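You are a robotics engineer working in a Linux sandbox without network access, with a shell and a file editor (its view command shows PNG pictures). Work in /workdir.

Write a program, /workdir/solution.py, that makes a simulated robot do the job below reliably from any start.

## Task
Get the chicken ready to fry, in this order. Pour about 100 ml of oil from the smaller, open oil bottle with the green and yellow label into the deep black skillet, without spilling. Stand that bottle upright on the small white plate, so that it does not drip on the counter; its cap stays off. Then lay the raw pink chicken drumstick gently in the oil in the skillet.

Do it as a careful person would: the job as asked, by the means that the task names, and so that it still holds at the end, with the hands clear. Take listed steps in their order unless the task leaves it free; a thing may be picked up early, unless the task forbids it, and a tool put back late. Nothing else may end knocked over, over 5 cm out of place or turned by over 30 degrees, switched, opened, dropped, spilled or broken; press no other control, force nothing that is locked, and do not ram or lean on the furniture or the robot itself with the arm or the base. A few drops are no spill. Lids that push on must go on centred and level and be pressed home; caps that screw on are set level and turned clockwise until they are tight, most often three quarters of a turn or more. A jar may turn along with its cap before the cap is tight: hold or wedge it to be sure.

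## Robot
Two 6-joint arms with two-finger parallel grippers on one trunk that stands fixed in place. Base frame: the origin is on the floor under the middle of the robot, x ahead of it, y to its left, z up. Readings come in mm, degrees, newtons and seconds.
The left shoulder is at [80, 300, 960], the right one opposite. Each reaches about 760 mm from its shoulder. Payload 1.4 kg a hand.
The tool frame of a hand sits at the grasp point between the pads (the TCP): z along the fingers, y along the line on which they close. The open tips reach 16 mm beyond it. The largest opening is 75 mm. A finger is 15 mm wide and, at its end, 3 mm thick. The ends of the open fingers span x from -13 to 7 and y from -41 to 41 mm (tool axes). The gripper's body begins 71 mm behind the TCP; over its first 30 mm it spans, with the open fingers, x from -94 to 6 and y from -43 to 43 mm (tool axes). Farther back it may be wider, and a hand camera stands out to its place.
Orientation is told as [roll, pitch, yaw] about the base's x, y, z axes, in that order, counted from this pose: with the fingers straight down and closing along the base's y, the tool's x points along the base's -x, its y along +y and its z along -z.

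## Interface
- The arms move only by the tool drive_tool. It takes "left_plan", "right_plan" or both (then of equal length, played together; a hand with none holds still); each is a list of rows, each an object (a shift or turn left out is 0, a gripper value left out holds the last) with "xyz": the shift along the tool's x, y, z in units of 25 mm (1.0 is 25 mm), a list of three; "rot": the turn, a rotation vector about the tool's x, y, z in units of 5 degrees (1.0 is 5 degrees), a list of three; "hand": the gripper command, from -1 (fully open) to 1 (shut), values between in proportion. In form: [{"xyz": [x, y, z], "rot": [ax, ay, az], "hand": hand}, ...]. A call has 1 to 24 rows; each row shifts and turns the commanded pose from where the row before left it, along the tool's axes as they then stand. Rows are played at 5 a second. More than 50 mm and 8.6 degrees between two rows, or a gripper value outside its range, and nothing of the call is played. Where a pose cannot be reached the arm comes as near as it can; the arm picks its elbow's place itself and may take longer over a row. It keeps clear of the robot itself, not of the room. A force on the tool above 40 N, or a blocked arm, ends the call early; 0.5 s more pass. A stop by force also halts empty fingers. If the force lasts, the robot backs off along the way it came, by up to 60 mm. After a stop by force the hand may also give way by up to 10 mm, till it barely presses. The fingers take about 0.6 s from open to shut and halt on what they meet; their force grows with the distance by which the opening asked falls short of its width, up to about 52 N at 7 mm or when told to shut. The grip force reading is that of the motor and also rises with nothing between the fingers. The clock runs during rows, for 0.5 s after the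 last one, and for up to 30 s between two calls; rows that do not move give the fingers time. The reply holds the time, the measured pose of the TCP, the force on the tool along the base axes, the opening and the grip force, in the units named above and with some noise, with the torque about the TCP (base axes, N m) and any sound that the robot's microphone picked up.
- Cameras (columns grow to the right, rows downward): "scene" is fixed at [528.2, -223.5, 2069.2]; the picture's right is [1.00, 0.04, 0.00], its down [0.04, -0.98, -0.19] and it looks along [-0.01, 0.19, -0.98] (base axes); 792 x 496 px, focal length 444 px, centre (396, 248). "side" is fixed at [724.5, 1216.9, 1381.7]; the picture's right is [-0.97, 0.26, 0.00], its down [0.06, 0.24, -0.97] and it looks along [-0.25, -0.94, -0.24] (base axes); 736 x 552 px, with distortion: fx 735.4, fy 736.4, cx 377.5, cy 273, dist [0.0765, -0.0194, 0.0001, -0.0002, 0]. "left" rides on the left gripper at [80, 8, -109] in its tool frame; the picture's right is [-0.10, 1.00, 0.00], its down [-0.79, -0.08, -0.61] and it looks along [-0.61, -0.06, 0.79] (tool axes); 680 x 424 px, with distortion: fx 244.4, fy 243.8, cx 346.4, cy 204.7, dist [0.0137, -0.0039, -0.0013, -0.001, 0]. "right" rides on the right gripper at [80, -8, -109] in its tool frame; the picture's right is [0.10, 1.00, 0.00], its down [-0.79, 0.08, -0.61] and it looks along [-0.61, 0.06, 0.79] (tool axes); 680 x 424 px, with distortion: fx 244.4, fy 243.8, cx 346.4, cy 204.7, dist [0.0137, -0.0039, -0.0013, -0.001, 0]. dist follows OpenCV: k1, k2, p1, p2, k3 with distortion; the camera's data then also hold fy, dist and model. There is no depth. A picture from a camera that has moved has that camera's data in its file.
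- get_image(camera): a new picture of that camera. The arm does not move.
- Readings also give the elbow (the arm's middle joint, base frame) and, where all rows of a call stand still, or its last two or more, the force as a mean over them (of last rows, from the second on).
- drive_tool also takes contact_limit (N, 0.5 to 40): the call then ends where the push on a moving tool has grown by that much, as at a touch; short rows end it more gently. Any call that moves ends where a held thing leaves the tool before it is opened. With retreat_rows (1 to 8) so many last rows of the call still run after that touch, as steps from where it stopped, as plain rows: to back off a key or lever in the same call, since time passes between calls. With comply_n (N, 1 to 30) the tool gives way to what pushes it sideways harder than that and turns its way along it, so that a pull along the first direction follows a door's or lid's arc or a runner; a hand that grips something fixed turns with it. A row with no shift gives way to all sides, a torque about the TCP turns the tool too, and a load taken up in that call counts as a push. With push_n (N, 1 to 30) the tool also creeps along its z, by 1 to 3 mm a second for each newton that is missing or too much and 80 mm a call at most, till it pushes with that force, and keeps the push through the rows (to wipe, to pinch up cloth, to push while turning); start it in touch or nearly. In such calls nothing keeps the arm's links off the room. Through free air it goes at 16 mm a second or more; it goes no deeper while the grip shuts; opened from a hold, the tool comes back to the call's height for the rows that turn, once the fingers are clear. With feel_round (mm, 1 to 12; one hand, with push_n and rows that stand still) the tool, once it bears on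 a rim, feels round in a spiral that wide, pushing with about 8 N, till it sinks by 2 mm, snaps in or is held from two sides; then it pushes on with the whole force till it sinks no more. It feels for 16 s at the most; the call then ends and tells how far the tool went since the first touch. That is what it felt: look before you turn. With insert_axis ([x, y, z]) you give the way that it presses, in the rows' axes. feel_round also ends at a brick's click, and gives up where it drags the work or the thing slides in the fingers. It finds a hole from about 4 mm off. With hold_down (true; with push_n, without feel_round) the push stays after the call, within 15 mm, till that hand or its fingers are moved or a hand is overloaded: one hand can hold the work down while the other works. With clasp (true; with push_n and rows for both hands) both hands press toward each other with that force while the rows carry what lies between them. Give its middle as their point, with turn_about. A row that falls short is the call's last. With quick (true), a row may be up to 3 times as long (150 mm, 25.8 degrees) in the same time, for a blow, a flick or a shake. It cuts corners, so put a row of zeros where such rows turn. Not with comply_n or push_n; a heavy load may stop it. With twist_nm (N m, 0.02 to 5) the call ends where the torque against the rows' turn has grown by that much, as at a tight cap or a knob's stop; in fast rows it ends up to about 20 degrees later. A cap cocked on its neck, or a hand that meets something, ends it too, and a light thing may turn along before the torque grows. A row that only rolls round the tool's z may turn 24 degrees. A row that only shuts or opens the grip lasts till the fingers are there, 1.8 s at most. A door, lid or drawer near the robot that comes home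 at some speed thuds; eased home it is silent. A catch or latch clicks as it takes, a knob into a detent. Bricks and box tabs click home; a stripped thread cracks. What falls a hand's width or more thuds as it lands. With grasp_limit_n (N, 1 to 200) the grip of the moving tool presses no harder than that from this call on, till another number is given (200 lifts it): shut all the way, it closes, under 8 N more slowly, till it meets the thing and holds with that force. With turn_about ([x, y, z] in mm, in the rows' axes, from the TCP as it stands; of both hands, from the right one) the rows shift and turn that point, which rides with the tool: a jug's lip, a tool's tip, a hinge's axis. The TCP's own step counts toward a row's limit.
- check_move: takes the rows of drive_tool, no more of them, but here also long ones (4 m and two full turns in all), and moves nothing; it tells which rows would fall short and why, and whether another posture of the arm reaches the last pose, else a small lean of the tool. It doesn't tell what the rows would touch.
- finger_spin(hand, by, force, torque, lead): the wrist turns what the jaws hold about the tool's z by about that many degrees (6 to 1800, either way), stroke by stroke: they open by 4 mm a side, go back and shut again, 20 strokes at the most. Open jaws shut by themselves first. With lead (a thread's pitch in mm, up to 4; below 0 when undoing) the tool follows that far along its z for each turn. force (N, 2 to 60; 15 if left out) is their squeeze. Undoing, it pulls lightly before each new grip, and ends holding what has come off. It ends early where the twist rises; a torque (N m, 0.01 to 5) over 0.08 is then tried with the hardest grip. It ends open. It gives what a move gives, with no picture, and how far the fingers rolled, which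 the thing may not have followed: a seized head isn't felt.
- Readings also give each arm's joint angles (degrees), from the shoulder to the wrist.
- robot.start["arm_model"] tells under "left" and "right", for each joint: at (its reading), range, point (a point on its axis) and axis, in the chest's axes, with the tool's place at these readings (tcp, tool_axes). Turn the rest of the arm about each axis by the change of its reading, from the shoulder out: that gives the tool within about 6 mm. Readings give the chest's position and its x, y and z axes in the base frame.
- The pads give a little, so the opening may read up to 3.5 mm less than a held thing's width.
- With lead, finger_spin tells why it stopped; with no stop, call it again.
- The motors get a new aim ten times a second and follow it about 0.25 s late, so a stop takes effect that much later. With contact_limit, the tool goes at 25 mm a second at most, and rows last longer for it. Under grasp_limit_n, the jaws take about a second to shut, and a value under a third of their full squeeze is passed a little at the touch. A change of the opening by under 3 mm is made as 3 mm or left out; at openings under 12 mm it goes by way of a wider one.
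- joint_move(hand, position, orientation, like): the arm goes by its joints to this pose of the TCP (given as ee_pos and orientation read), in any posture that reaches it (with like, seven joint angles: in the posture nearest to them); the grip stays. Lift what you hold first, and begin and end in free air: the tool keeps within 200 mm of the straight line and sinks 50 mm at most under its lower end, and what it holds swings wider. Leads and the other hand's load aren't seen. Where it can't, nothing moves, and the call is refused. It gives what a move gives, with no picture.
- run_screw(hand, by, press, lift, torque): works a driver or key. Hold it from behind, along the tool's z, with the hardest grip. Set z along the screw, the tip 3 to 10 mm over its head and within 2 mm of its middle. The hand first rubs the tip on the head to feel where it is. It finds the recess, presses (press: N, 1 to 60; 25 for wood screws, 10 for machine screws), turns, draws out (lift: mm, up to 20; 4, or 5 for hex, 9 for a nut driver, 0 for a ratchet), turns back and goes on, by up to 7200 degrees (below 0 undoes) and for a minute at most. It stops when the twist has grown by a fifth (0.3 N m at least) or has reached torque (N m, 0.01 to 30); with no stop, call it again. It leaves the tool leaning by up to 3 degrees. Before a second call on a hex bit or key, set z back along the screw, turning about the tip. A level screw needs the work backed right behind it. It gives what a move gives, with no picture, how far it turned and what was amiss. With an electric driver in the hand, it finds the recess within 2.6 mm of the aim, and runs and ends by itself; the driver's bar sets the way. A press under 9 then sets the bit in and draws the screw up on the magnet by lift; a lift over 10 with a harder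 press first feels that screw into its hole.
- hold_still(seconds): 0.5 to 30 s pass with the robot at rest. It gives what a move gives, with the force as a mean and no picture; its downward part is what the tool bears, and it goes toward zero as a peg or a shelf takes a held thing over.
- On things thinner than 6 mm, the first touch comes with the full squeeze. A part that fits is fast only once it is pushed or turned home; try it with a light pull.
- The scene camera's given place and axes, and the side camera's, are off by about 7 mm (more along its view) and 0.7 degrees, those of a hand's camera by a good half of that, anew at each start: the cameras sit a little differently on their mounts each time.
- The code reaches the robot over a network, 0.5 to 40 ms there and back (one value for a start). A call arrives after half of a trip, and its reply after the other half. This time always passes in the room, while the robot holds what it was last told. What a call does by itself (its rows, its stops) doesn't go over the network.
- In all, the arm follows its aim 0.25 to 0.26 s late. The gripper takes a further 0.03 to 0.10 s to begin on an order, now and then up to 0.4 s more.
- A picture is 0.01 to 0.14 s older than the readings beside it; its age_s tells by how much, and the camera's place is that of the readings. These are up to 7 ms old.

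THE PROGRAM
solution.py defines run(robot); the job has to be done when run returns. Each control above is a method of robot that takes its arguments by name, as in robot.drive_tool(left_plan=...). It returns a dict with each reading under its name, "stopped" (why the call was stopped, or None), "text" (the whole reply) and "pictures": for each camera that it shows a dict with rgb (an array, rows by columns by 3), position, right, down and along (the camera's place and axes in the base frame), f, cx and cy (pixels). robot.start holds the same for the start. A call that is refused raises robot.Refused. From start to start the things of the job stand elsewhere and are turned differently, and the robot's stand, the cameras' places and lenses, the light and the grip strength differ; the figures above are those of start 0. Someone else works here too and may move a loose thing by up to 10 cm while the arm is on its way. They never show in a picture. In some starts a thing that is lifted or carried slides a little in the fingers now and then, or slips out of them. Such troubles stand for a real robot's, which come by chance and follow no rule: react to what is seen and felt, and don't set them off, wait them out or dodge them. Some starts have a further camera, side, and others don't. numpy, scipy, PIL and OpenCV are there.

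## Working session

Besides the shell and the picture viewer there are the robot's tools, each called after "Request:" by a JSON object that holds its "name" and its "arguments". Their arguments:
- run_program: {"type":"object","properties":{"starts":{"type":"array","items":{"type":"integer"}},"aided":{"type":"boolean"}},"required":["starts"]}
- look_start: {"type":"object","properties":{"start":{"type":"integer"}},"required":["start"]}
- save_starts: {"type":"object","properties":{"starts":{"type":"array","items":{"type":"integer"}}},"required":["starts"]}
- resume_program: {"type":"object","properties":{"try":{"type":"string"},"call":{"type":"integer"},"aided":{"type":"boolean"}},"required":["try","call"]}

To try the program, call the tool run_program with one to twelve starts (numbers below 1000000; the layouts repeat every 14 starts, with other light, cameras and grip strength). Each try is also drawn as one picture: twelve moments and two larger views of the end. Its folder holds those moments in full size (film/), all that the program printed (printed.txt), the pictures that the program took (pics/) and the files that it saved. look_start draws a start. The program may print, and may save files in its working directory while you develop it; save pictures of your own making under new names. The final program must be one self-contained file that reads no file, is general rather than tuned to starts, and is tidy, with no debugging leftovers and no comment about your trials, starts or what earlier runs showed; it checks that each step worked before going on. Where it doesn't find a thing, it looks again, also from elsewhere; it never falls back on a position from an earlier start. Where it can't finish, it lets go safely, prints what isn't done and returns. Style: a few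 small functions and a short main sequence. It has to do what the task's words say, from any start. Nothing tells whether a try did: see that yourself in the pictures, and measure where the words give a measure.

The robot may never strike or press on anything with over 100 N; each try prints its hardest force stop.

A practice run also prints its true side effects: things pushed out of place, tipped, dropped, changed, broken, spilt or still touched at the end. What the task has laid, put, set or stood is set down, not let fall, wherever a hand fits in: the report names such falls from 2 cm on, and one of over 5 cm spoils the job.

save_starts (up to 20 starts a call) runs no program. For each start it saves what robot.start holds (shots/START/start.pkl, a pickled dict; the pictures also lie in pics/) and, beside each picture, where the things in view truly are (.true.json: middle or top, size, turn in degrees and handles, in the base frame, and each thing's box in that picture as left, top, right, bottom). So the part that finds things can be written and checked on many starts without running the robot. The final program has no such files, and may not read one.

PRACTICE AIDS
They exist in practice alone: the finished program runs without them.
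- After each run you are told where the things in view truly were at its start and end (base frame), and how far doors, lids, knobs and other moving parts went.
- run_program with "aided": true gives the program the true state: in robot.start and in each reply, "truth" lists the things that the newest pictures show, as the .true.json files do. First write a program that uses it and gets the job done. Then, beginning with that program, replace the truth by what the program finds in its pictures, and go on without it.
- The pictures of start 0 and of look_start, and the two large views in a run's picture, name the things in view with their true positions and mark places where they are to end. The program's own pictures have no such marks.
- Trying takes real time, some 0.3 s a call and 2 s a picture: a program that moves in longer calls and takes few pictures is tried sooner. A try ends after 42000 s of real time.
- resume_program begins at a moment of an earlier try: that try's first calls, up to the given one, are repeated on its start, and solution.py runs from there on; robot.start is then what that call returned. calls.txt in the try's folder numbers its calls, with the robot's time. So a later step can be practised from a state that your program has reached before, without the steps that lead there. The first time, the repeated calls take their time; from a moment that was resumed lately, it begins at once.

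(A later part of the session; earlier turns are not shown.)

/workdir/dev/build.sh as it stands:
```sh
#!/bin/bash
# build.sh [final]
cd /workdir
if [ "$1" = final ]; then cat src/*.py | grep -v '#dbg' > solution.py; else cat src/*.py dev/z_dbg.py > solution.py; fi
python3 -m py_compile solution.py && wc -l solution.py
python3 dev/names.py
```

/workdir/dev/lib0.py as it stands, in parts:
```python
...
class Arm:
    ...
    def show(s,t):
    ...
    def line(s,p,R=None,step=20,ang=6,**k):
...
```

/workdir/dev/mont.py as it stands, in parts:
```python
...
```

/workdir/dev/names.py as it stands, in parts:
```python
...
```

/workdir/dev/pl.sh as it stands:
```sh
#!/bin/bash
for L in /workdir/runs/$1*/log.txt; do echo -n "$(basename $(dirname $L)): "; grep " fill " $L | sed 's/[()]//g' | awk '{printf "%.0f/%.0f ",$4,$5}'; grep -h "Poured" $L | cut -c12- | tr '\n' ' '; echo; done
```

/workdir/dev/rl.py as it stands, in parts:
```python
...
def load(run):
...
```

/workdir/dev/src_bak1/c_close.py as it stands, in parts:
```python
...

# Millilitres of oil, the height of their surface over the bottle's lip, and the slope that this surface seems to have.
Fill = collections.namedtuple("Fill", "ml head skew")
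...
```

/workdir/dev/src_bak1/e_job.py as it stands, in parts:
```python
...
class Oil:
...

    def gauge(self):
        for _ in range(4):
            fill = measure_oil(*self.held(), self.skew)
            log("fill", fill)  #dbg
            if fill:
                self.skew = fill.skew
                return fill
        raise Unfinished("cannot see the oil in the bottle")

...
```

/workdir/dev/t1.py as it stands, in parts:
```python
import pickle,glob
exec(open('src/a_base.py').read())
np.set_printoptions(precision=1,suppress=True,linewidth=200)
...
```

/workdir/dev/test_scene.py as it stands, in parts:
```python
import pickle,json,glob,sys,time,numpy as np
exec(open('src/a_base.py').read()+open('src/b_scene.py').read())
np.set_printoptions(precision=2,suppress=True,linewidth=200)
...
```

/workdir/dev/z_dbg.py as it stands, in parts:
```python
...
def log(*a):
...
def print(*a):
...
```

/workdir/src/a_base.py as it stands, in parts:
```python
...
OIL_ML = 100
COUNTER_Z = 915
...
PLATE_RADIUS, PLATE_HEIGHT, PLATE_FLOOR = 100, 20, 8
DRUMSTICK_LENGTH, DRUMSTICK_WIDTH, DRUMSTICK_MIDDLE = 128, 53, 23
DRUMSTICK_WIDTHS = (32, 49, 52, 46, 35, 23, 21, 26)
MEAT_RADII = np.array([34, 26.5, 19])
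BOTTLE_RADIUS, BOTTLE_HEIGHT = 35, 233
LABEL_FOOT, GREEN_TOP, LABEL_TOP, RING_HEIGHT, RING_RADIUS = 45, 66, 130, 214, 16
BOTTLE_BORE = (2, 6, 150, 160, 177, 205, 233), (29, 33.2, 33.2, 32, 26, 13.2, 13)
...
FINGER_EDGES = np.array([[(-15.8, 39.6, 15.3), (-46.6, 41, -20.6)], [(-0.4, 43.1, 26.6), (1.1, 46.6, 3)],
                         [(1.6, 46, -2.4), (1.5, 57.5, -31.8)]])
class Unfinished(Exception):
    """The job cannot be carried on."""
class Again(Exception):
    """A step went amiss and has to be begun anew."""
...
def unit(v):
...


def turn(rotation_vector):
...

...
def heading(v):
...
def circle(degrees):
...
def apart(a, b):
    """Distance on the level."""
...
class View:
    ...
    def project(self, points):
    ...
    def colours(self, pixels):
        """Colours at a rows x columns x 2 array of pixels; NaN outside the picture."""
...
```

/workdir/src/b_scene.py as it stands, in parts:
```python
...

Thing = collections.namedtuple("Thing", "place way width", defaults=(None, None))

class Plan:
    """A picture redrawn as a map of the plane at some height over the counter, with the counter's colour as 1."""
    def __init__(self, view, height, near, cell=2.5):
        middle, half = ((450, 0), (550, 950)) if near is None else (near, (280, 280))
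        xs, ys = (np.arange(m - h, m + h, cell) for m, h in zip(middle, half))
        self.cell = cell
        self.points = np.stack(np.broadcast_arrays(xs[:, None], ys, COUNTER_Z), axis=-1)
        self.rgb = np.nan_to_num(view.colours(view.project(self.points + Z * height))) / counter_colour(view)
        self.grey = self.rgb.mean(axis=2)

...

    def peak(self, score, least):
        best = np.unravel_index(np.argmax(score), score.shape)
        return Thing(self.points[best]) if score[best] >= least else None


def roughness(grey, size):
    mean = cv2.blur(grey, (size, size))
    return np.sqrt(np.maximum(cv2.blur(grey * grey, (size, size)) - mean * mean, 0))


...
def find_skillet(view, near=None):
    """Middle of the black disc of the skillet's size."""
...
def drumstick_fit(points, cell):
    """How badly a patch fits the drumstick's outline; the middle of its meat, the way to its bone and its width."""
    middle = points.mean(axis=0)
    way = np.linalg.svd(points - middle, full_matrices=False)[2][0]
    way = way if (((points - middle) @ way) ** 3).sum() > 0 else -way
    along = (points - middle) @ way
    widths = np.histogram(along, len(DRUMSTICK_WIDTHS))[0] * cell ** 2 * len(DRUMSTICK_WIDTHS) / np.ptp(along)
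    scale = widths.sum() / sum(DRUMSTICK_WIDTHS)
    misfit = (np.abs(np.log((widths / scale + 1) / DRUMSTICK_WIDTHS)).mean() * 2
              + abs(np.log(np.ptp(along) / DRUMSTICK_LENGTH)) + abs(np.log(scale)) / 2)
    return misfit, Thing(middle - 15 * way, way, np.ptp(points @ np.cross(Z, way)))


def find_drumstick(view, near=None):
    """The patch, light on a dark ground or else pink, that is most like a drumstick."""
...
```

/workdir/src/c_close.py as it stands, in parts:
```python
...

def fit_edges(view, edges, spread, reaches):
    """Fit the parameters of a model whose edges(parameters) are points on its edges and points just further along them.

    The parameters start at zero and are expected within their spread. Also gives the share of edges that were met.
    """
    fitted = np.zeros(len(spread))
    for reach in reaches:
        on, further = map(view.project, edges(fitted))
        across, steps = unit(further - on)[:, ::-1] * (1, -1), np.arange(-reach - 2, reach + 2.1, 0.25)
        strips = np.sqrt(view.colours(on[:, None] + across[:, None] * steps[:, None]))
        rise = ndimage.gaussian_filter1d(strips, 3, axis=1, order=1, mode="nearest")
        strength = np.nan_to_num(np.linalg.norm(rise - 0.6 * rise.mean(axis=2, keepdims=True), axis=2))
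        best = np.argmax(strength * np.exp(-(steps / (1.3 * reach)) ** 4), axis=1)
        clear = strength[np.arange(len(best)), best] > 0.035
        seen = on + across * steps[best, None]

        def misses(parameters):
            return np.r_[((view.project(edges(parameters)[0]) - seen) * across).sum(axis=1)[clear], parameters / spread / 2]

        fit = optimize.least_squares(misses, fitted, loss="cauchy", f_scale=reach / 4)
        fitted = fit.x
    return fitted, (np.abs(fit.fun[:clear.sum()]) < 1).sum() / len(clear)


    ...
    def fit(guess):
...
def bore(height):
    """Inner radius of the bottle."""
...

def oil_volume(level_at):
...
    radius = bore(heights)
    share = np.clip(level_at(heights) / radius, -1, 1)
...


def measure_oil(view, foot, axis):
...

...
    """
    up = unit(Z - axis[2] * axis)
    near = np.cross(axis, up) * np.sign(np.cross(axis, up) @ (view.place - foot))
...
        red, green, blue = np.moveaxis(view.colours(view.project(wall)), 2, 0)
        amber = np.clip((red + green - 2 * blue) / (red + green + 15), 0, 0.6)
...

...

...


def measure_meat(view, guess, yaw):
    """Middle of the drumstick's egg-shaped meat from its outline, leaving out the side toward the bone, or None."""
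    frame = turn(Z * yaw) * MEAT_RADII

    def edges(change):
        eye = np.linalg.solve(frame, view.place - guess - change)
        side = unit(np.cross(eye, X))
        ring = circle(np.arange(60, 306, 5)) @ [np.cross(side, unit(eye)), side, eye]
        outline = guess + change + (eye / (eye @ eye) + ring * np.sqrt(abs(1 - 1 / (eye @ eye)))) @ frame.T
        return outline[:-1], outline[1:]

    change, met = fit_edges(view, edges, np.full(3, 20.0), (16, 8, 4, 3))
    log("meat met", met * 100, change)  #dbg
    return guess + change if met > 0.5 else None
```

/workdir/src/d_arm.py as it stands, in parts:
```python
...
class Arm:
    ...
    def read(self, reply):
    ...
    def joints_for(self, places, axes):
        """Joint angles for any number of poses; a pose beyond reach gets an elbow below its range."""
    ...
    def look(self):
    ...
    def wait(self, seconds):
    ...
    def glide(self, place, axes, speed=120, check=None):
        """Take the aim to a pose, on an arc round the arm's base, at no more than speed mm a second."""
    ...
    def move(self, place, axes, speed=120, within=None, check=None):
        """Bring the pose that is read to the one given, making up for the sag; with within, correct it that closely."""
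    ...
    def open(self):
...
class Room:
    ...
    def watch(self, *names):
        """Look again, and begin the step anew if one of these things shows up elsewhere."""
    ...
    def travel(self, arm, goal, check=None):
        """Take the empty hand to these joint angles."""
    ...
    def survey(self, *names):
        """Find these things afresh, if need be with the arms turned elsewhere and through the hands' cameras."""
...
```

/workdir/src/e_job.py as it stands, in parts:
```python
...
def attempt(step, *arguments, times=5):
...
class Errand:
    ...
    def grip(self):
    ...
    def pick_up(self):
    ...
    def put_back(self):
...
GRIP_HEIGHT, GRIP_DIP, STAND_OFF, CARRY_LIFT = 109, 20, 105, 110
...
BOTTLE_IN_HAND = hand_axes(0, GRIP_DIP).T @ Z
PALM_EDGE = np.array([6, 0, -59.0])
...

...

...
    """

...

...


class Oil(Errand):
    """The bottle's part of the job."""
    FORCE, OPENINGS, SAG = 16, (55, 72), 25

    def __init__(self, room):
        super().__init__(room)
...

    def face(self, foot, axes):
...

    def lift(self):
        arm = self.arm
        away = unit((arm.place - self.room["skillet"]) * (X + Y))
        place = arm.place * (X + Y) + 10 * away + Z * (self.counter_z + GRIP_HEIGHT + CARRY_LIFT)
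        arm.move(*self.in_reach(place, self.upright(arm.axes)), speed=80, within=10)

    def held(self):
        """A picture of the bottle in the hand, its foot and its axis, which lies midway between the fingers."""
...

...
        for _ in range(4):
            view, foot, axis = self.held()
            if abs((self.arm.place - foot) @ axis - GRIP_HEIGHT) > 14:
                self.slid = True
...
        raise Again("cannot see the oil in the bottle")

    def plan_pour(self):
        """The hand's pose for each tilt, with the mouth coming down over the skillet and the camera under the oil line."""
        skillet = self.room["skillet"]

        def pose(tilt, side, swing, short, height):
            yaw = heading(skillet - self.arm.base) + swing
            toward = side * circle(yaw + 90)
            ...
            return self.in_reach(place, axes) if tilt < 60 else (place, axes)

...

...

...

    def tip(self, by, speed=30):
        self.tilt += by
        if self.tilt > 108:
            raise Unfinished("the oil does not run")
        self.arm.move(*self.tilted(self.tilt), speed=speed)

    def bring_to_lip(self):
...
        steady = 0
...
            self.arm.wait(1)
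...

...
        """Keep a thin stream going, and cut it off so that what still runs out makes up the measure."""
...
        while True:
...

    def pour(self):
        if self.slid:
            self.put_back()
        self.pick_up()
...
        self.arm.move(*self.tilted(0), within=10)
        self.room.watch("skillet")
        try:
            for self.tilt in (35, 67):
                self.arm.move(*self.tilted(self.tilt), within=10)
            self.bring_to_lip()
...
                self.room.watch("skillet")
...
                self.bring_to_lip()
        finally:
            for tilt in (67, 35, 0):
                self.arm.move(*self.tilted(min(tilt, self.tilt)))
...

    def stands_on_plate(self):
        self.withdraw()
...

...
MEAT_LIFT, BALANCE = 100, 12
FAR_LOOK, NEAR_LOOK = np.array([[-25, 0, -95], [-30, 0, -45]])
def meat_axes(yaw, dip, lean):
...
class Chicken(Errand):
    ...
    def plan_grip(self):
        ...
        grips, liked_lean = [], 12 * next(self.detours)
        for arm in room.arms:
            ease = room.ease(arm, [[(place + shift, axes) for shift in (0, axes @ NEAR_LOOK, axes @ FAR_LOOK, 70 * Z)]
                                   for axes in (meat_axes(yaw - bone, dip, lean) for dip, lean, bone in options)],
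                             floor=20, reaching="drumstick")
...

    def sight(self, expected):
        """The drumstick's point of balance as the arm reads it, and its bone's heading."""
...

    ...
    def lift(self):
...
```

```bash
cd /workdir && python3 - <<'E'
def rep(a,b,new):
    global s
    i=s.index(a); j=s.index(b,i) if b else len(s)
    s=s[:i]+new+s[j:]
def sub(a,b,n=1):
    global s
    assert s.count(a)==n,(a,s.count(a))
    s=s.replace(a,b)
p='src/c_close.py'; s=open(p).read()
rep("# Millilitres of oil","def fit_edges","")
rep("def oil_volume(","def measure_meat",'''def oil_volume(level_at):
    """Millilitres in the tilted bottle under a surface that is seen level_at(height) above its axis."""
    heights = np.arange(BOTTLE_BORE[0][0] + 0.5, BOTTLE_HEIGHT)[:, None]
    radius = bore(heights)
    share = np.clip(level_at(heights) / radius, -1, 1)
    areas = radius ** 2 * (np.pi - np.arccos(share) + share * np.sqrt(1 - share ** 2))
    return GAUGE_GAIN * areas.sum(axis=0) / 1000


def measure_oil(view, foot, axis):
    """Read the oil line on the tilted bottle's near wall, on both sides of the label, with the camera below that line.

    The arm misreads its tilt, so for each error in TILT_ERRORS this gives how clear the line is, the millilitres
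    under it and its height over the bottle's lip.
    """
    up = unit(Z - axis[2] * axis)
    near = np.cross(axis, up) * np.sign(np.cross(axis, up) @ (view.place - foot))
    levels, slopes, score = np.arange(-29, 29, 0.1), np.tan(np.radians(TILT_ERRORS) - np.arcsin(axis[2])), 0
    for heights, weight in ((np.arange(10, LABEL_FOOT - 2), 0.25), (np.arange(LABEL_TOP + 3, 170), 0.75)):
        depth = np.sqrt(np.maximum(bore(heights)[:, None] ** 2 - levels ** 2, 0))
        wall = foot + heights[:, None, None] * axis + levels[:, None] * up + depth[..., None] * near
        red, green, blue = np.moveaxis(view.colours(view.project(wall)), 2, 0)
        amber = np.clip((red + green - 2 * blue) / (red + green + 15), 0, 0.6)
        without_glare = np.maximum(amber, ndimage.grey_closing(np.nan_to_num(amber), (1, 60)))
        edges = np.nan_to_num(-ndimage.gaussian_filter1d(without_glare, 7, axis=1, order=1, mode="nearest"))
        share = weight / max(np.isfinite(amber[:, len(levels) // 2]).sum(), 8)
        score += share * sum(np.interp(levels + slopes[:, None] * (height - LABEL_TOP), levels, edge, 0, 0)
                             for height, edge in zip(heights, edges))

    def level_at(height):
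        return levels[score.argmax(axis=1)] + slopes * (height - LABEL_TOP)

    return score.max(axis=1), oil_volume(level_at), level_at(BOTTLE_HEIGHT) + bore(BOTTLE_HEIGHT)


''')
open(p,'w').write(s)

p='src/a_base.py'; s=open(p).read()
sub("FINGER_EDGES = ","GAUGE_GAIN, TILT_ERRORS = 1.08, np.arange(-8, 8, 0.1)\nFINGER_EDGES = ")
open(p,'w').write(s)

p='src/e_job.py'; s=open(p).read()
sub("self.amounts, self.skew, self.slid = [], 0, False","self.poured, self.slid = 0, False")
sub("AFTERFLOW = 2.2\n","NEAR_LIP, STREAM_HEAD, AFTERFLOW = -11, 5, 3.2\n")
sub("class Oil(Errand):",'''class Gauge:
    """Follows the oil through one tipping of the bottle.

    Head is the oil's height over the lip, poured the millilitres gone, and flow the millilitres gone per reading.
    """

    def __init__(self, poured):
        self.readings = []
        self.earlier = self.poured = poured
        self.head, self.flow = NEAR_LIP, 0

    def add(self, reading):
        self.readings.append(reading)
        readings = np.array(self.readings)
        _, amounts, heads = readings[..., readings[:, 0].sum(axis=0).argmax()].T
        first = ndimage.median_filter(amounts * (heads > NEAR_LIP), 5, mode="constant").max()
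        self.poured = self.earlier + max(0, first - amounts[-3:].mean())
        self.flow = -np.polyfit(range(5), np.pad(amounts, (4, 0), "edge")[-5:], 1)[0]
        self.head = heads[-1]
        log("fill", amounts[-1], self.head, TILT_ERRORS[readings[:, 0].sum(axis=0).argmax()], reading[0].max() * 1000, first, self.poured)  #dbg


class Oil(Errand):''')
sub("self.poured, self.slid = 0, False","self.gauge, self.slid = Gauge(0), False")
rep("    def gauge(self):","    def plan_pour",'''    def read_gauge(self):
        for _ in range(4):
            view, foot, axis = self.held()
            if abs((self.arm.place - foot) @ axis - GRIP_HEIGHT) > 14:
                self.slid = True
                raise Again("the bottle has slid too far to show its oil")
            reading = measure_oil(view, foot, axis)
            if reading[0].max() > 0.004:
                return self.gauge.add(reading)
        raise Again("cannot see the oil in the bottle")

''')
rep("    def bring_to_lip(self):","    def stands_on_plate",'''    def bring_to_lip(self):
        """Tip the bottle till the oil rests just under its lip, and gauge it there."""
        steady = 0
        while steady < 3:
            self.tip(np.clip((NEAR_LIP / 2 - self.gauge.head) / 3, 0, 4))
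            self.arm.wait(1)
            self.read_gauge()
            steady = steady + 1 if self.gauge.head > NEAR_LIP else 0

    def let_run(self):
        """Keep a thin stream going, and cut it off so that what still runs out makes up the measure."""
        gauge = self.gauge
        while True:
            self.tip(np.clip((STREAM_HEAD - gauge.head) / 3, 0.25, 3) if gauge.flow < 12 else 0, speed=45)
            self.read_gauge()
            if gauge.poured + AFTERFLOW * gauge.flow > OIL_ML:
                return self.tip(-7, speed=70)

    def pour(self):
        if self.slid:
            self.put_back()
        self.pick_up()
        self.tilted, self.gauge = self.plan_pour(), Gauge(self.gauge.poured)
        self.arm.move(*self.tilted(0), within=10)
        self.room.watch("skillet")
        try:
            for self.tilt in (35, 67):
                self.arm.move(*self.tilted(self.tilt), within=10)
            self.bring_to_lip()
            while self.gauge.poured < OIL_ML - 11:
                self.room.watch("skillet")
                self.let_run()
                self.bring_to_lip()
        finally:
            for tilt in (67, 35, 0):
                self.arm.move(*self.tilted(min(tilt, self.tilt)))
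        print(f"Poured about {self.gauge.poured:.0f} ml.")

''')
open(p,'w').write(s)
E
sed -i 's/ first \\|Poured/Poured/' dev/pl.sh; dev/build.sh
```

```text
1114 solution.py
unused: []
```

Request:
{"name": "run_program", "arguments": {"starts": [2,11], "aided": true}}

```text
start 2: the program ran to its end; ended at 0 s after 0 calls; force stops 0; side effects: none; picture: runs/019_start2/film.png
truly, at the start (base frame, mm): oil bottle middle [565.0, -179.0, 1031.0], turned 0.0 degrees; deep skillet middle [570.0, 61.0, 962.0], turned -176.0 degrees; side plate middle [535.0, -362.0, 925.0], turned -153.0 degrees; chicken drumstick middle [532.0, 287.0, 938.0], turned 0.0 degrees; chicken tray middle [550.0, 330.0, 929.0], turned 90.0 degrees; biscuit middle [448.0, 535.0, 931.0]; right pan cupboard drawer middle [587.0, 320.0, 783.0], slid to 0.0 (shut 0.0, open 360.0); right baking cupboard drawer middle [587.0, -458.0, 783.0], slid to 0.0 (shut 0.0, open 360.0); biscuit middle [567.0, 531.0, 931.0]; biscuit middle [448.0, 630.0, 931.0]; left baking cupboard drawer middle [587.0, -83.0, 783.0], slid to 0.0 (shut 0.0, open 360.0); biscuit middle [564.0, 628.0, 931.0]; baking sheet middle [512.0, 678.0, 926.0], turned -1.0 degrees
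truly, at the end (base frame, mm): oil bottle middle [565.0, -179.0, 1031.0], turned 0.0 degrees; deep skillet middle [570.0, 61.0, 962.0], turned -176.0 degrees; side plate middle [535.0, -362.0, 925.0], turned -153.0 degrees; chicken drumstick middle [532.0, 287.0, 938.0], turned 0.0 degrees; chicken tray middle [550.0, 330.0, 929.0], turned 90.0 degrees; biscuit middle [448.0, 535.0, 931.0]; right pan cupboard drawer middle [587.0, 320.0, 783.0], slid to 0.0 (shut 0.0, open 360.0); right baking cupboard drawer middle [587.0, -458.0, 783.0], slid to 0.0 (shut 0.0, open 360.0); biscuit middle [567.0, 531.0, 931.0]; biscuit middle [448.0, 630.0, 931.0]; left baking cupboard drawer middle [587.0, -83.0, 783.0], slid to 0.0 (shut 0.0, open 360.0); biscuit middle [564.0, 628.0, 931.0]; baking sheet middle [512.0, 678.0, 926.0], turned -1.0 degrees
truly, parts that move: right pan cupboard drawer slides from 0 (shut) to 360 (open) mm: 0 at the start, 0 to 0 on the way, 0 at the end; right baking cupboard drawer slides from 0 (shut) to 360 (open) mm: 0 at the start, 0 to 0 on the way, 0 at the end; left baking cupboard drawer slides from 0 (shut) to 360 (open) mm: 0 at the start, 0 to 0 on the way, 0 at the end
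TypeError: can't multiply sequence by non-int of type 'Arm'

start 11: the program ran to its end; ended at 0 s after 0 calls; force stops 0; side effects: none; picture: runs/019_start11/film.png
truly, at the start (base frame, mm): oil bottle middle [561.0, 309.0, 1031.0], turned 45.0 degrees; deep skillet middle [531.0, 516.0, 962.0], turned 45.0 degrees; side plate middle [705.0, 144.0, 925.0], turned -116.0 degrees; chicken drumstick middle [209.0, 614.0, 938.0], turned 45.0 degrees; chicken tray middle [191.0, 658.0, 929.0], turned 135.0 degrees; right pan cupboard drawer middle [224.0, 677.0, 783.0], slid to 0.0 (shut 0.0, open 360.0); left baking cupboard drawer middle [509.0, 392.0, 783.0], slid to 0.0 (shut 0.0, open 360.0); biscuit middle [-26.0, 730.0, 931.0]; biscuit middle [61.0, 811.0, 931.0]
truly, at the end (base frame, mm): oil bottle middle [561.0, 309.0, 1031.0], turned 45.0 degrees; deep skillet middle [531.0, 516.0, 962.0], turned 45.0 degrees; side plate middle [705.0, 144.0, 925.0], turned -116.0 degrees; chicken drumstick middle [209.0, 614.0, 938.0], turned 45.0 degrees; chicken tray middle [191.0, 658.0, 929.0], turned 135.0 degrees; right pan cupboard drawer middle [224.0, 677.0, 783.0], slid to 0.0 (shut 0.0, open 360.0); left baking cupboard drawer middle [509.0, 392.0, 783.0], slid to 0.0 (shut 0.0, open 360.0); biscuit middle [-26.0, 730.0, 931.0]; biscuit middle [61.0, 811.0, 931.0]
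truly, parts that move: right pan cupboard drawer slides from 0 (shut) to 360 (open) mm: 0 at the start, 0 to 0 on the way, 0 at the end; left baking cupboard drawer slides from 0 (shut) to 360 (open) mm: 0 at the start, 0 to 0 on the way, 0 at the end
TypeError: can't multiply sequence by non-int of type 'Arm'
```

```bash
cd /workdir && python3 - <<'E'
p='src/e_job.py'; s=open(p).read()
a='''        for arm in room.arms:
            attempt(room.park, arm)
'''
assert a in s
open(p,'w').write(s.replace(a,''))
E
dev/build.sh
```

```text
1112 solution.py
unused: []
```

Request:
{"name": "run_program", "arguments": {"starts": [2,11], "aided": true}}

```text
start 2: the program ran to its end; ended at 198 s after 198 calls; force stops 0; side effects: none; picture: runs/020_start2/film.png
truly, at the start (base frame, mm): oil bottle middle [565.0, -179.0, 1031.0], turned 0.0 degrees; deep skillet middle [570.0, 61.0, 962.0], turned -176.0 degrees; side plate middle [535.0, -362.0, 925.0], turned -153.0 degrees; chicken drumstick middle [532.0, 287.0, 938.0], turned 0.0 degrees; chicken tray middle [550.0, 330.0, 929.0], turned 90.0 degrees; biscuit middle [448.0, 535.0, 931.0]; right pan cupboard drawer middle [587.0, 320.0, 783.0], slid to 0.0 (shut 0.0, open 360.0); right baking cupboard drawer middle [587.0, -458.0, 783.0], slid to 0.0 (shut 0.0, open 360.0); biscuit middle [567.0, 531.0, 931.0]; biscuit middle [448.0, 630.0, 931.0]; left baking cupboard drawer middle [587.0, -83.0, 783.0], slid to 0.0 (shut 0.0, open 360.0); biscuit middle [564.0, 628.0, 931.0]; baking sheet middle [512.0, 678.0, 926.0], turned -1.0 degrees
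truly, at the end (base frame, mm): oil bottle middle [531.0, -351.0, 1038.0], turned -23.0 degrees; deep skillet middle [570.0, 61.0, 962.0], turned -176.0 degrees; side plate middle [535.0, -362.0, 925.0], turned -153.0 degrees; chicken drumstick middle [532.0, 287.0, 938.0], turned 0.0 degrees; biscuit middle [448.0, 535.0, 931.0]; chicken tray middle [550.0, 330.0, 929.0], turned 90.0 degrees; biscuit middle [448.0, 630.0, 931.0]; biscuit middle [567.0, 531.0, 931.0]
truly, parts that move: right pan cupboard drawer slides from 0 (shut) to 360 (open) mm: 0 at the start, 0 to 0 on the way, 0 at the end; right baking cupboard drawer slides from 0 (shut) to 360 (open) mm: 0 at the start, 0 to 0 on the way, 0 at the end; left baking cupboard drawer slides from 0 (shut) to 360 (open) mm: 0 at the start, 0 to 0 on the way, 0 at the end
Poured about 112 ml.
lay: the hand camera does not show the drumstick where it lay
lay: the hand camera does not show the drumstick where it lay
lay: the hand camera does not show the drumstick where it lay
lay: the hand camera does not show the drumstick where it lay
lay: the hand camera does not show the drumstick where it lay
Not done: lay the drumstick in the oil (lay failed 5 times).

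start 11: the program ran to its end; ended at 158 s after 145 calls; force stops 0; side effects: none; picture: runs/020_start11/film.png
truly, at the start (base frame, mm): oil bottle middle [561.0, 309.0, 1031.0], turned 45.0 degrees; deep skillet middle [531.0, 516.0, 962.0], turned 45.0 degrees; side plate middle [705.0, 144.0, 925.0], turned -116.0 degrees; chicken drumstick middle [209.0, 614.0, 938.0], turned 45.0 degrees; chicken tray middle [191.0, 658.0, 929.0], turned 135.0 degrees; right pan cupboard drawer middle [224.0, 677.0, 783.0], slid to 0.0 (shut 0.0, open 360.0); left baking cupboard drawer middle [509.0, 392.0, 783.0], slid to 0.0 (shut 0.0, open 360.0); biscuit middle [-26.0, 730.0, 931.0]; biscuit middle [61.0, 811.0, 931.0]
truly, at the end (base frame, mm): oil bottle middle [699.0, 144.0, 1038.0], turned 9.0 degrees; deep skillet middle [531.0, 516.0, 962.0], turned 45.0 degrees; side plate middle [705.0, 144.0, 925.0], turned -116.0 degrees; chicken drumstick middle [418.0, 469.0, 939.0], turned 4.0 degrees; chicken tray middle [192.0, 658.0, 929.0], turned 135.0 degrees; left baking cupboard drawer middle [509.0, 392.0, 783.0], slid to 0.0 (shut 0.0, open 360.0)
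truly, parts that move: right pan cupboard drawer slides from 0 (shut) to 360 (open) mm: 0 at the start, 0 to 0 on the way, 0 at the end; left baking cupboard drawer slides from 0 (shut) to 360 (open) mm: 0 at the start, 0 to 0 on the way, 0 at the end; right baking cupboard drawer slides from 0 (shut) to 360 (open) mm: 0 at the start, 0 to 0 on the way, 0 at the end
Poured about 94 ml.
```

```bash
cd /workdir; dev/pl.sh 020; grep -v " met \| held \| fill " runs/020_start11/log.txt | tail -32 | cut -c1-160;  grep -v " met \| held \| fill " runs/020_start2/log.txt | grep -A14 "bottle off" | cut -c1-160; python3 dev/mont.py dev/a.png 2 680 $(ls runs/020_start2/pics/*_left.png | sed -n '2,3p') $(ls runs/020_start11/pics/*_left.png | tail -2)
```

```text
020_start11: 382/-29 383/-18 360/-9 359/-7 362/-5 364/3 354/3 368/5 348/4 350/6 344/6 337/6 324/6 320/6 315/5 304/6 302/6 296/5 294/7 284/7 273/6 264/-12 267/-8 268/-4 269/-3 PRINT Poured about 94 ml. 
020_start2: 327/-22 349/-15 337/-11 336/-6 335/-6 333/-5 337/2 319/3 331/6 305/4 283/4 286/4 273/5 282/4 265/3 261/5 246/4 247/-12 244/-9 252/-3 242/-4 248/2 241/4 242/7 224/5 219/-12 222/-9 221/-4 223/-2 PRINT Poured about 112 ml. 
  32.2 p6 pouring left (1 0 0 170) 22.7
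  34.8 p7 watch skillet [0.0 -5.0 0.0]
  53.2 p13 watch skillet [0.0 0.0 0.0]
  86.3 p33 PRINT Poured about 94 ml.
  87.8 p33 holding 65.6 [502.1 313.2 1158.0]
  89.4 p33 holding 65.6 [502.2 313.2 1158.1]
  90.3 p33 grip_on_the_bottle left (0 0) 39.3
  92.5 p34 watch plate [0.0 0.0 0.0]
  92.5 p34 watch skillet [0.0 0.0 0.0]
  94.3 p35 watch plate None
  94.3 p35 watch skillet [0.0 0.0 0.0]
 102.9 p36 down [2.8 -0.8 0.3] [0.0 -0.0 -4.0]
 106.3 p37 face [701.2 146.7 935.8] [-5.0 -2.9 99.8] [695.3 144.2 1043.2] [4.3 -6.5 -2.1]
 117.6 p38 bottle off centre [0.0 0.5 0.0]
 117.6 p39 drumstick off centre [-264.3 151.2 0.0]
 117.6 p40 meat grip left (65 0 0)
 122.0 p41 watch skillet [0.0 0.0 0.0]
 122.0 p41 watch drumstick [0.1 0.1 0.0]
 123.6 p42 watch skillet [0.0 0.0 0.0]
 123.6 p42 watch drumstick None
 125.1 p43 watch skillet [0.0 0.0 0.0]
 125.1 p43 watch drumstick None
 125.1 p44 sight [187.1 620.0 915.0] 47.1 54.8 [184.4 615.8 943.2] [178.9 609.8 944.1] [185.3 583.1 1035.1]
 127.1 p45 sight [180.1 611.3 915.0] 47.1 51.5 [182.3 613.6 940.5] [177.6 609.2 940.4] [190.9 622.6 996.2]
 127.1 p45 shift [-3.2 18.0 0.0]
 133.7 p45 holding 47.2 [184.7 619.5 944.9]
 140.6 p46 watch skillet None
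 140.6 p46 over [402.6 474.2 944.9]
 142.3 p47 holding 47.2 [399.9 476.6 1044.7]
 147.0 p47 down [-1.4 1.9 -1.3] [-0.0 0.0 -4.0]
 148.1 p47 down [-0.9 1.8 -2.5] [-0.0 0.0 -9.0]
 158.2 p48 drumstick off centre [-64.2 22.5 0.0]
 146.3 p49 bottle off centre [-1.0 8.0 0.0]
 146.3 p50 drumstick off centre [-159.2 223.6 0.0]
 146.3 p51 meat grip left (45 -12 0)
 151.3 p52 watch skillet [0.0 0.0 0.0]
 151.3 p52 watch drumstick [0.0 0.1 0.0]
 152.9 p53 watch skillet [0.0 0.0 0.0]
 152.9 p53 watch drumstick [0.3 -0.0 0.0]
 152.9 p54 camera 88.3 [1.8 -6.1 -1.3]
 152.9 p54 PRINT lay: the hand camera does not show the drumstick where it lay
 157.8 p55 drumstick off centre [-159.3 223.6 0.0]
 157.8 p56 meat grip left (45 12 0)
 161.8 p57 watch skillet [0.0 0.0 0.0]
 161.8 p57 watch drumstick [0.2 0.1 0.0]
 163.3 p58 watch skillet [0.0 0.0 0.0]
 163.3 p58 watch drumstick [0.2 0.1 0.0]
```

View /workdir/dev/a.png

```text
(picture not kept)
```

```bash
cd /workdir; cat > dev/t8.py <<'E'
import sys; sys.path.insert(0,'/workdir/dev')
import rl
from rl import *
def fit_meat(view, guess, yaw, reaches=(16, 8, 4, 3)):
    frame = turn(Z * yaw) * MEAT_RADII
    def edges(change):
        eye = np.linalg.solve(frame, view.place - guess - change)
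        side = unit(np.cross(eye, X))
        ring = circle(np.arange(60, 306, 5)) @ [np.cross(side, unit(eye)), side, eye]
        outline = guess + change + (eye / (eye @ eye) + ring * np.sqrt(abs(1 - 1 / (eye @ eye)))) @ frame.T
        return outline[:-1], outline[1:]
    change, met = fit_edges(view, edges, np.full(3, 20.0), reaches)
    return met, guess+change
P=load('/workdir/runs/020_start2')
ims=[]
for i,p in enumerate(P):
    if p and p['camera']=='left':
        v=view(p,[1.8,-6.1,-1.3]); e=np.array([532,287,938.]); t=time.time()
        R=[fit_meat(v,e+v.axes[:,:2]@o,0) for o in itertools.product((-25,0,25),repeat=2)]
        R.sort(key=lambda r:-r[0]); print(i,[(round(m,2),g) for m,g in R[:3]],[round(m,2) for m,g in R[3:]],round(time.time()-t,2))
P=load('/workdir/runs/020_start11'); v=view(P[47],[4.3,-6.5,-2.1])
Plan.peak=lambda s,score,least:(print(score.max(),s.points[np.unravel_index(np.argmax(score),score.shape)]))
find_skillet(v,np.array([450,450,915.])); find_skillet(view(P[46]),np.array([450,450,915.])); find_skillet(view(P[48]),np.array([450,450,915.]))
E
python3 dev/t8.py | sed 's/np.float64//g; s/array//g'
```

```text
54 [((0.67), ([495.3, 289.1, 928.4])), ((0.59), ([613. , 291.1, 849.1])), ((0.45), ([531.3, 262.6, 947.6]))] [(0.43), (0.41), (0.37), (0.35), (0.35), (0.18)] 0.4
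59 [((0.73), ([496.9, 292. , 932.9])), ((0.61), ([516.5, 297.3, 921.6])), ((0.43), ([593.3, 246.8, 893.9]))] [(0.39), (0.39), (0.39), (0.37), (0.33), (0.31)] 0.37
64 [((0.71), ([494.7, 289. , 928.6])), ((0.61), ([615.2, 289.9, 847. ])), ((0.45), ([561.6, 262.8, 957.8]))] [(0.45), (0.43), (0.41), (0.39), (0.37), (0.29)] 0.4
69 [((0.67), ([496.5, 289.1, 927.2])), ((0.53), ([492.9, 284.6, 957.1])), ((0.49), ([531.6, 289.8, 906.5]))] [(0.43), (0.41), (0.35), (0.27), (0.24), (0.18)] 0.43
74 [((0.71), ([496.8, 292.3, 932.3])), ((0.53), ([487.6, 263.7, 974.8])), ((0.47), ([593.3, 248.1, 896.2]))] [(0.43), (0.37), (0.35), (0.33), (0.29), (0.24)] 0.35
0.31311628 [465. 460. 915.]
0.316896 [445.  442.5 915. ]
0.71997267 [445. 440. 915.]
```

```bash
cd /workdir && cat > dev/ed.py <<'E'
class F:
    def __init__(s,p): s.p='/workdir/src/'+p; s.s=open(s.p).read()
    def __enter__(s): return s
    def __exit__(s,t,*a):
        if t is None: open(s.p,'w').write(s.s)
    def rep(s,a,b,new):
        i=s.s.index(a); j=s.s.index(b,i) if b else len(s.s); s.s=s.s[:i]+new+s.s[j:]
    def sub(s,a,b,n=1):
        assert s.s.count(a)==n,(a,s.s.count(a)); s.s=s.s.replace(a,b)
E
PYTHONPATH=dev python3 - <<'E'
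from ed import F
with F('c_close.py') as f:
    f.rep("def measure_meat",None,'''def fit_meat(view, guess, yaw):
    """Share of the egg-shaped meat's outline that was met, leaving out the side toward the bone, and the meat's middle."""
    frame = turn(Z * yaw) * MEAT_RADII

    def edges(change):
        eye = np.linalg.solve(frame, view.place - guess - change)
        side = unit(np.cross(eye, X))
        ring = circle(np.arange(60, 306, 5)) @ [np.cross(side, unit(eye)), side, eye]
        outline = guess + change + (eye / (eye @ eye) + ring * np.sqrt(abs(1 - 1 / (eye @ eye)))) @ frame.T
        return outline[:-1], outline[1:]

    change, met = fit_edges(view, edges, np.full(3, 20.0), (16, 8, 4, 3))
    return met, guess + change


def measure_meat(view, expected, yaw, within):
    """Middle of the drumstick's meat, if it shows so near to where it is expected."""
    offsets = itertools.product(np.linspace(-0.6, 0.6, 5) * within, repeat=2)
    fits = [fit_meat(view, expected + view.axes[:, :2] @ offset, yaw) for offset in offsets]
    fits = [(met, place) for met, place in fits if np.linalg.norm(place - expected) < within]
    log("meat met", sorted([round(m * 100) for m, _ in fits])[-6:])  #dbg
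    return max([(0.55, None)] + fits, key=lambda fit: fit[0])[1]

''')
with F('b_scene.py') as f:
    f.sub('"place way width", defaults=(None, None))','"place way", defaults=[None])')
    f.sub("the middle of its meat, the way to its bone and its width.","the middle of its meat and the way to its bone.")
    f.sub("Thing(middle - 15 * way, way, np.ptp(points @ np.cross(Z, way)))","Thing(middle - 15 * way, way)")
    f.sub("        self.cell = cell\n","        self.cell, self.near = cell, near\n")
    f.rep("    def peak(self","def roughness",'''    def peak(self, score, least):
        """The best place, if it is good enough; less will do for a thing that was near before, as an arm may half hide it."""
        if self.near is not None:
            score, least = score * (apart(self.points, self.near) < 135), 0.65 * least
        best = np.unravel_index(np.argmax(score), score.shape)
        return Thing(self.points[best]) if score[best] >= least else None


''')
with F('a_base.py') as f:
    f.sub("DRUMSTICK_LENGTH, DRUMSTICK_WIDTH, DRUMSTICK_MIDDLE = 128, 53, 23","DRUMSTICK_LENGTH, DRUMSTICK_MIDDLE = 128, 23")
with F('e_job.py') as f:
    f.rep("    def sight(self","    def lift(self):\n        place = self.arm.place * (X + Y) + Z * (self.taken_at",'''    def sight(self, expected, yaw, within):
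        """The middle of the drumstick's meat as the arm reads it, and its bone's heading, which a flat view does not show."""
        view = self.arm.look()
        meat = measure_meat(view, expected, yaw, within)
        if meat is None:
            raise Again("the hand camera does not show the drumstick where it lay")
        view.place -= Z * (meat[2] - COUNTER_Z - DRUMSTICK_MIDDLE)
        whole = find_drumstick(view, meat)
        log("sight", meat, meat - expected, yaw, whole and heading(whole.way), self.arm.place)  #dbg
        return meat, heading(whole.way) if whole and whole.way @ circle(yaw) > 0.9 else yaw

    def take(self):
        room = self.room
        room.survey("skillet", "drumstick")
        arm, self.hold = self.plan_grip()
        log("meat grip", arm.name, self.hold)  #dbg
        dip, lean, bone = self.hold
        meat, yaw = room["drumstick"] + DRUMSTICK_MIDDLE * Z, heading(room.seen["drumstick"].way)
        axes = meat_axes(yaw - bone, dip, lean)
        room.travel(arm, arm.joints_for(meat + axes @ FAR_LOOK, axes), lambda: room.watch("skillet", "drumstick"))
        self.arm = arm
        meat, yaw = self.sight(meat, yaw, within=55)
        axes = meat_axes(yaw - bone, dip, lean)
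        arm.move(meat + BALANCE * circle(yaw) + axes @ NEAR_LOOK, axes, speed=80, within=6)
        meat, _ = self.sight(meat, yaw, within=20)
        room.shift = (meat - room.seen["drumstick"].place) * (X + Y)
        log("shift", room.shift)  #dbg
        place = meat + BALANCE * circle(yaw) + Z * (2 + abs(lean) / 4)
        arm.move(place + 14 * Z, axes, speed=60, within=5)
        arm.move(place, axes, speed=40)
        self.grip()

''')
E
dev/build.sh; grep " fill " runs/020_start2/log.txt | cut -c1-70 | sed -n '4,22p'; grep " held " runs/020_start2/log.txt | cut -c1-120 | sed -n '4,14p'
```

```text
1119 solution.py
unused: []
  61.8 p13 fill 336.2 -6.0 3.3 24.1 0.0 0
  64.2 p14 fill 334.8 -5.7 3.3 24.0 0.0 0
  66.6 p15 fill 333.2 -5.3 3.3 23.9 333.2 0
  67.7 p17 fill 336.6 1.8 3.3 23.0 334.8 0
  68.9 p18 fill 319.1 2.6 3.3 22.0 334.8 5.1
  69.9 p19 fill 331.3 6.0 3.3 21.9 334.8 5.8
  71.0 p20 fill 305.1 3.5 3.2 22.4 334.3 15.3
  72.1 p21 fill 282.8 3.7 3.3 21.8 334.8 28.6
  73.0 p22 fill 286.2 4.2 3.3 21.7 334.8 43.7
  73.9 p23 fill 273.1 4.9 3.2 21.2 334.3 53.1
  75.0 p24 fill 281.6 4.5 3.2 21.8 334.3 53.8
  76.2 p25 fill 265.2 3.2 3.2 22.0 334.3 61.0
  77.2 p26 fill 261.3 4.7 3.2 22.8 334.3 64.9
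  78.2 p27 fill 246.4 4.0 3.2 23.2 334.3 76.7
  81.8 p28 fill 247.0 -12.4 3.2 22.2 334.3 82.8
  84.5 p29 fill 243.7 -9.2 3.2 22.0 334.3 88.6
  87.1 p30 fill 252.0 -2.8 3.2 22.5 334.3 86.8
  89.5 p31 fill 242.0 -3.7 3.2 22.4 334.3 88.4
  90.7 p33 fill 247.9 2.3 3.2 23.0 334.3 87.0
  61.8 p13 held ([2.7 -0.7 4.3] [-90.5 0.5 -42.5] 78.5) 64.3 [552.2 158.9 1108.5]
  64.2 p14 held ([2.9 -1.0 4.2] [-90.6 0.5 -42.4] 78.7) 64.3 [552.7 159.0 1109.1]
  66.6 p15 held ([2.8 -1.0 4.4] [-90.6 0.5 -42.4] 78.9) 64.3 [552.2 158.9 1106.6]
  67.7 p17 held ([2.7 -1.0 4.0] [-90.6 0.3 -42.4] 81.9) 64.3 [552.2 158.4 1113.3]
  68.9 p18 held ([2.8 -1.2 4.3] [-90.4 0.2 -42.8] 82.8) 64.3 [553.1 158.3 1107.0]
  69.9 p19 held ([2.8 -0.8 4.4] [-90.4 0.3 -42.7] 83.9) 64.3 [552.0 158.2 1114.4]
  71.0 p20 held ([2.8 -1.2 4.4] [-90.6 0.3 -42.4] 83.7) 64.3 [551.7 159.1 1115.8]
  72.1 p21 held ([2.8 -1.3 4.3] [-90.5 0.4 -42.6] 84.4) 64.3 [551.5 159.7 1109.5]
  73.0 p22 held ([2.4 -1.0 4.1] [-90.5 0.3 -42.6] 84.5) 64.3 [552.6 158.7 1105.9]
  73.9 p23 held ([2.5 -0.9 0.8] [-88.7 0.6 -46.2] 85.1) 64.3 [552.2 158.9 1106.5]
  75.0 p24 held ([2.7 -0.7 4.5] [-90.4 0.3 -42.7] 84.9) 64.3 [552.6 158.9 1108.0]
```

```bash
cd /workdir && PYTHONPATH=dev python3 - <<'E'
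from ed import F
with F('e_job.py') as f:
    f.sub("-11, 5, 3.2","-11, 5, 1.5")
    f.sub("AFTERFLOW * gauge.flow","AFTERFLOW * (gauge.flow + gauge.head)")
    f.rep("    def tip(self","    def bring_to_lip",'''    def tip(self, by, speed=30):
        """Tip further without making up for the sag, which would jolt the oil."""
        (place, axes), before, after = self.arm.aim, self.tilted(self.tilt), self.tilted(self.tilt + by)
        self.tilt += by
        if self.tilt > 115:
            raise Unfinished("the oil does not run")
        self.arm.glide(place + after[0] - before[0], axes @ before[1].T @ after[1], speed)

''')
E
dev/build.sh
```

```text
1121 solution.py
unused: []
```

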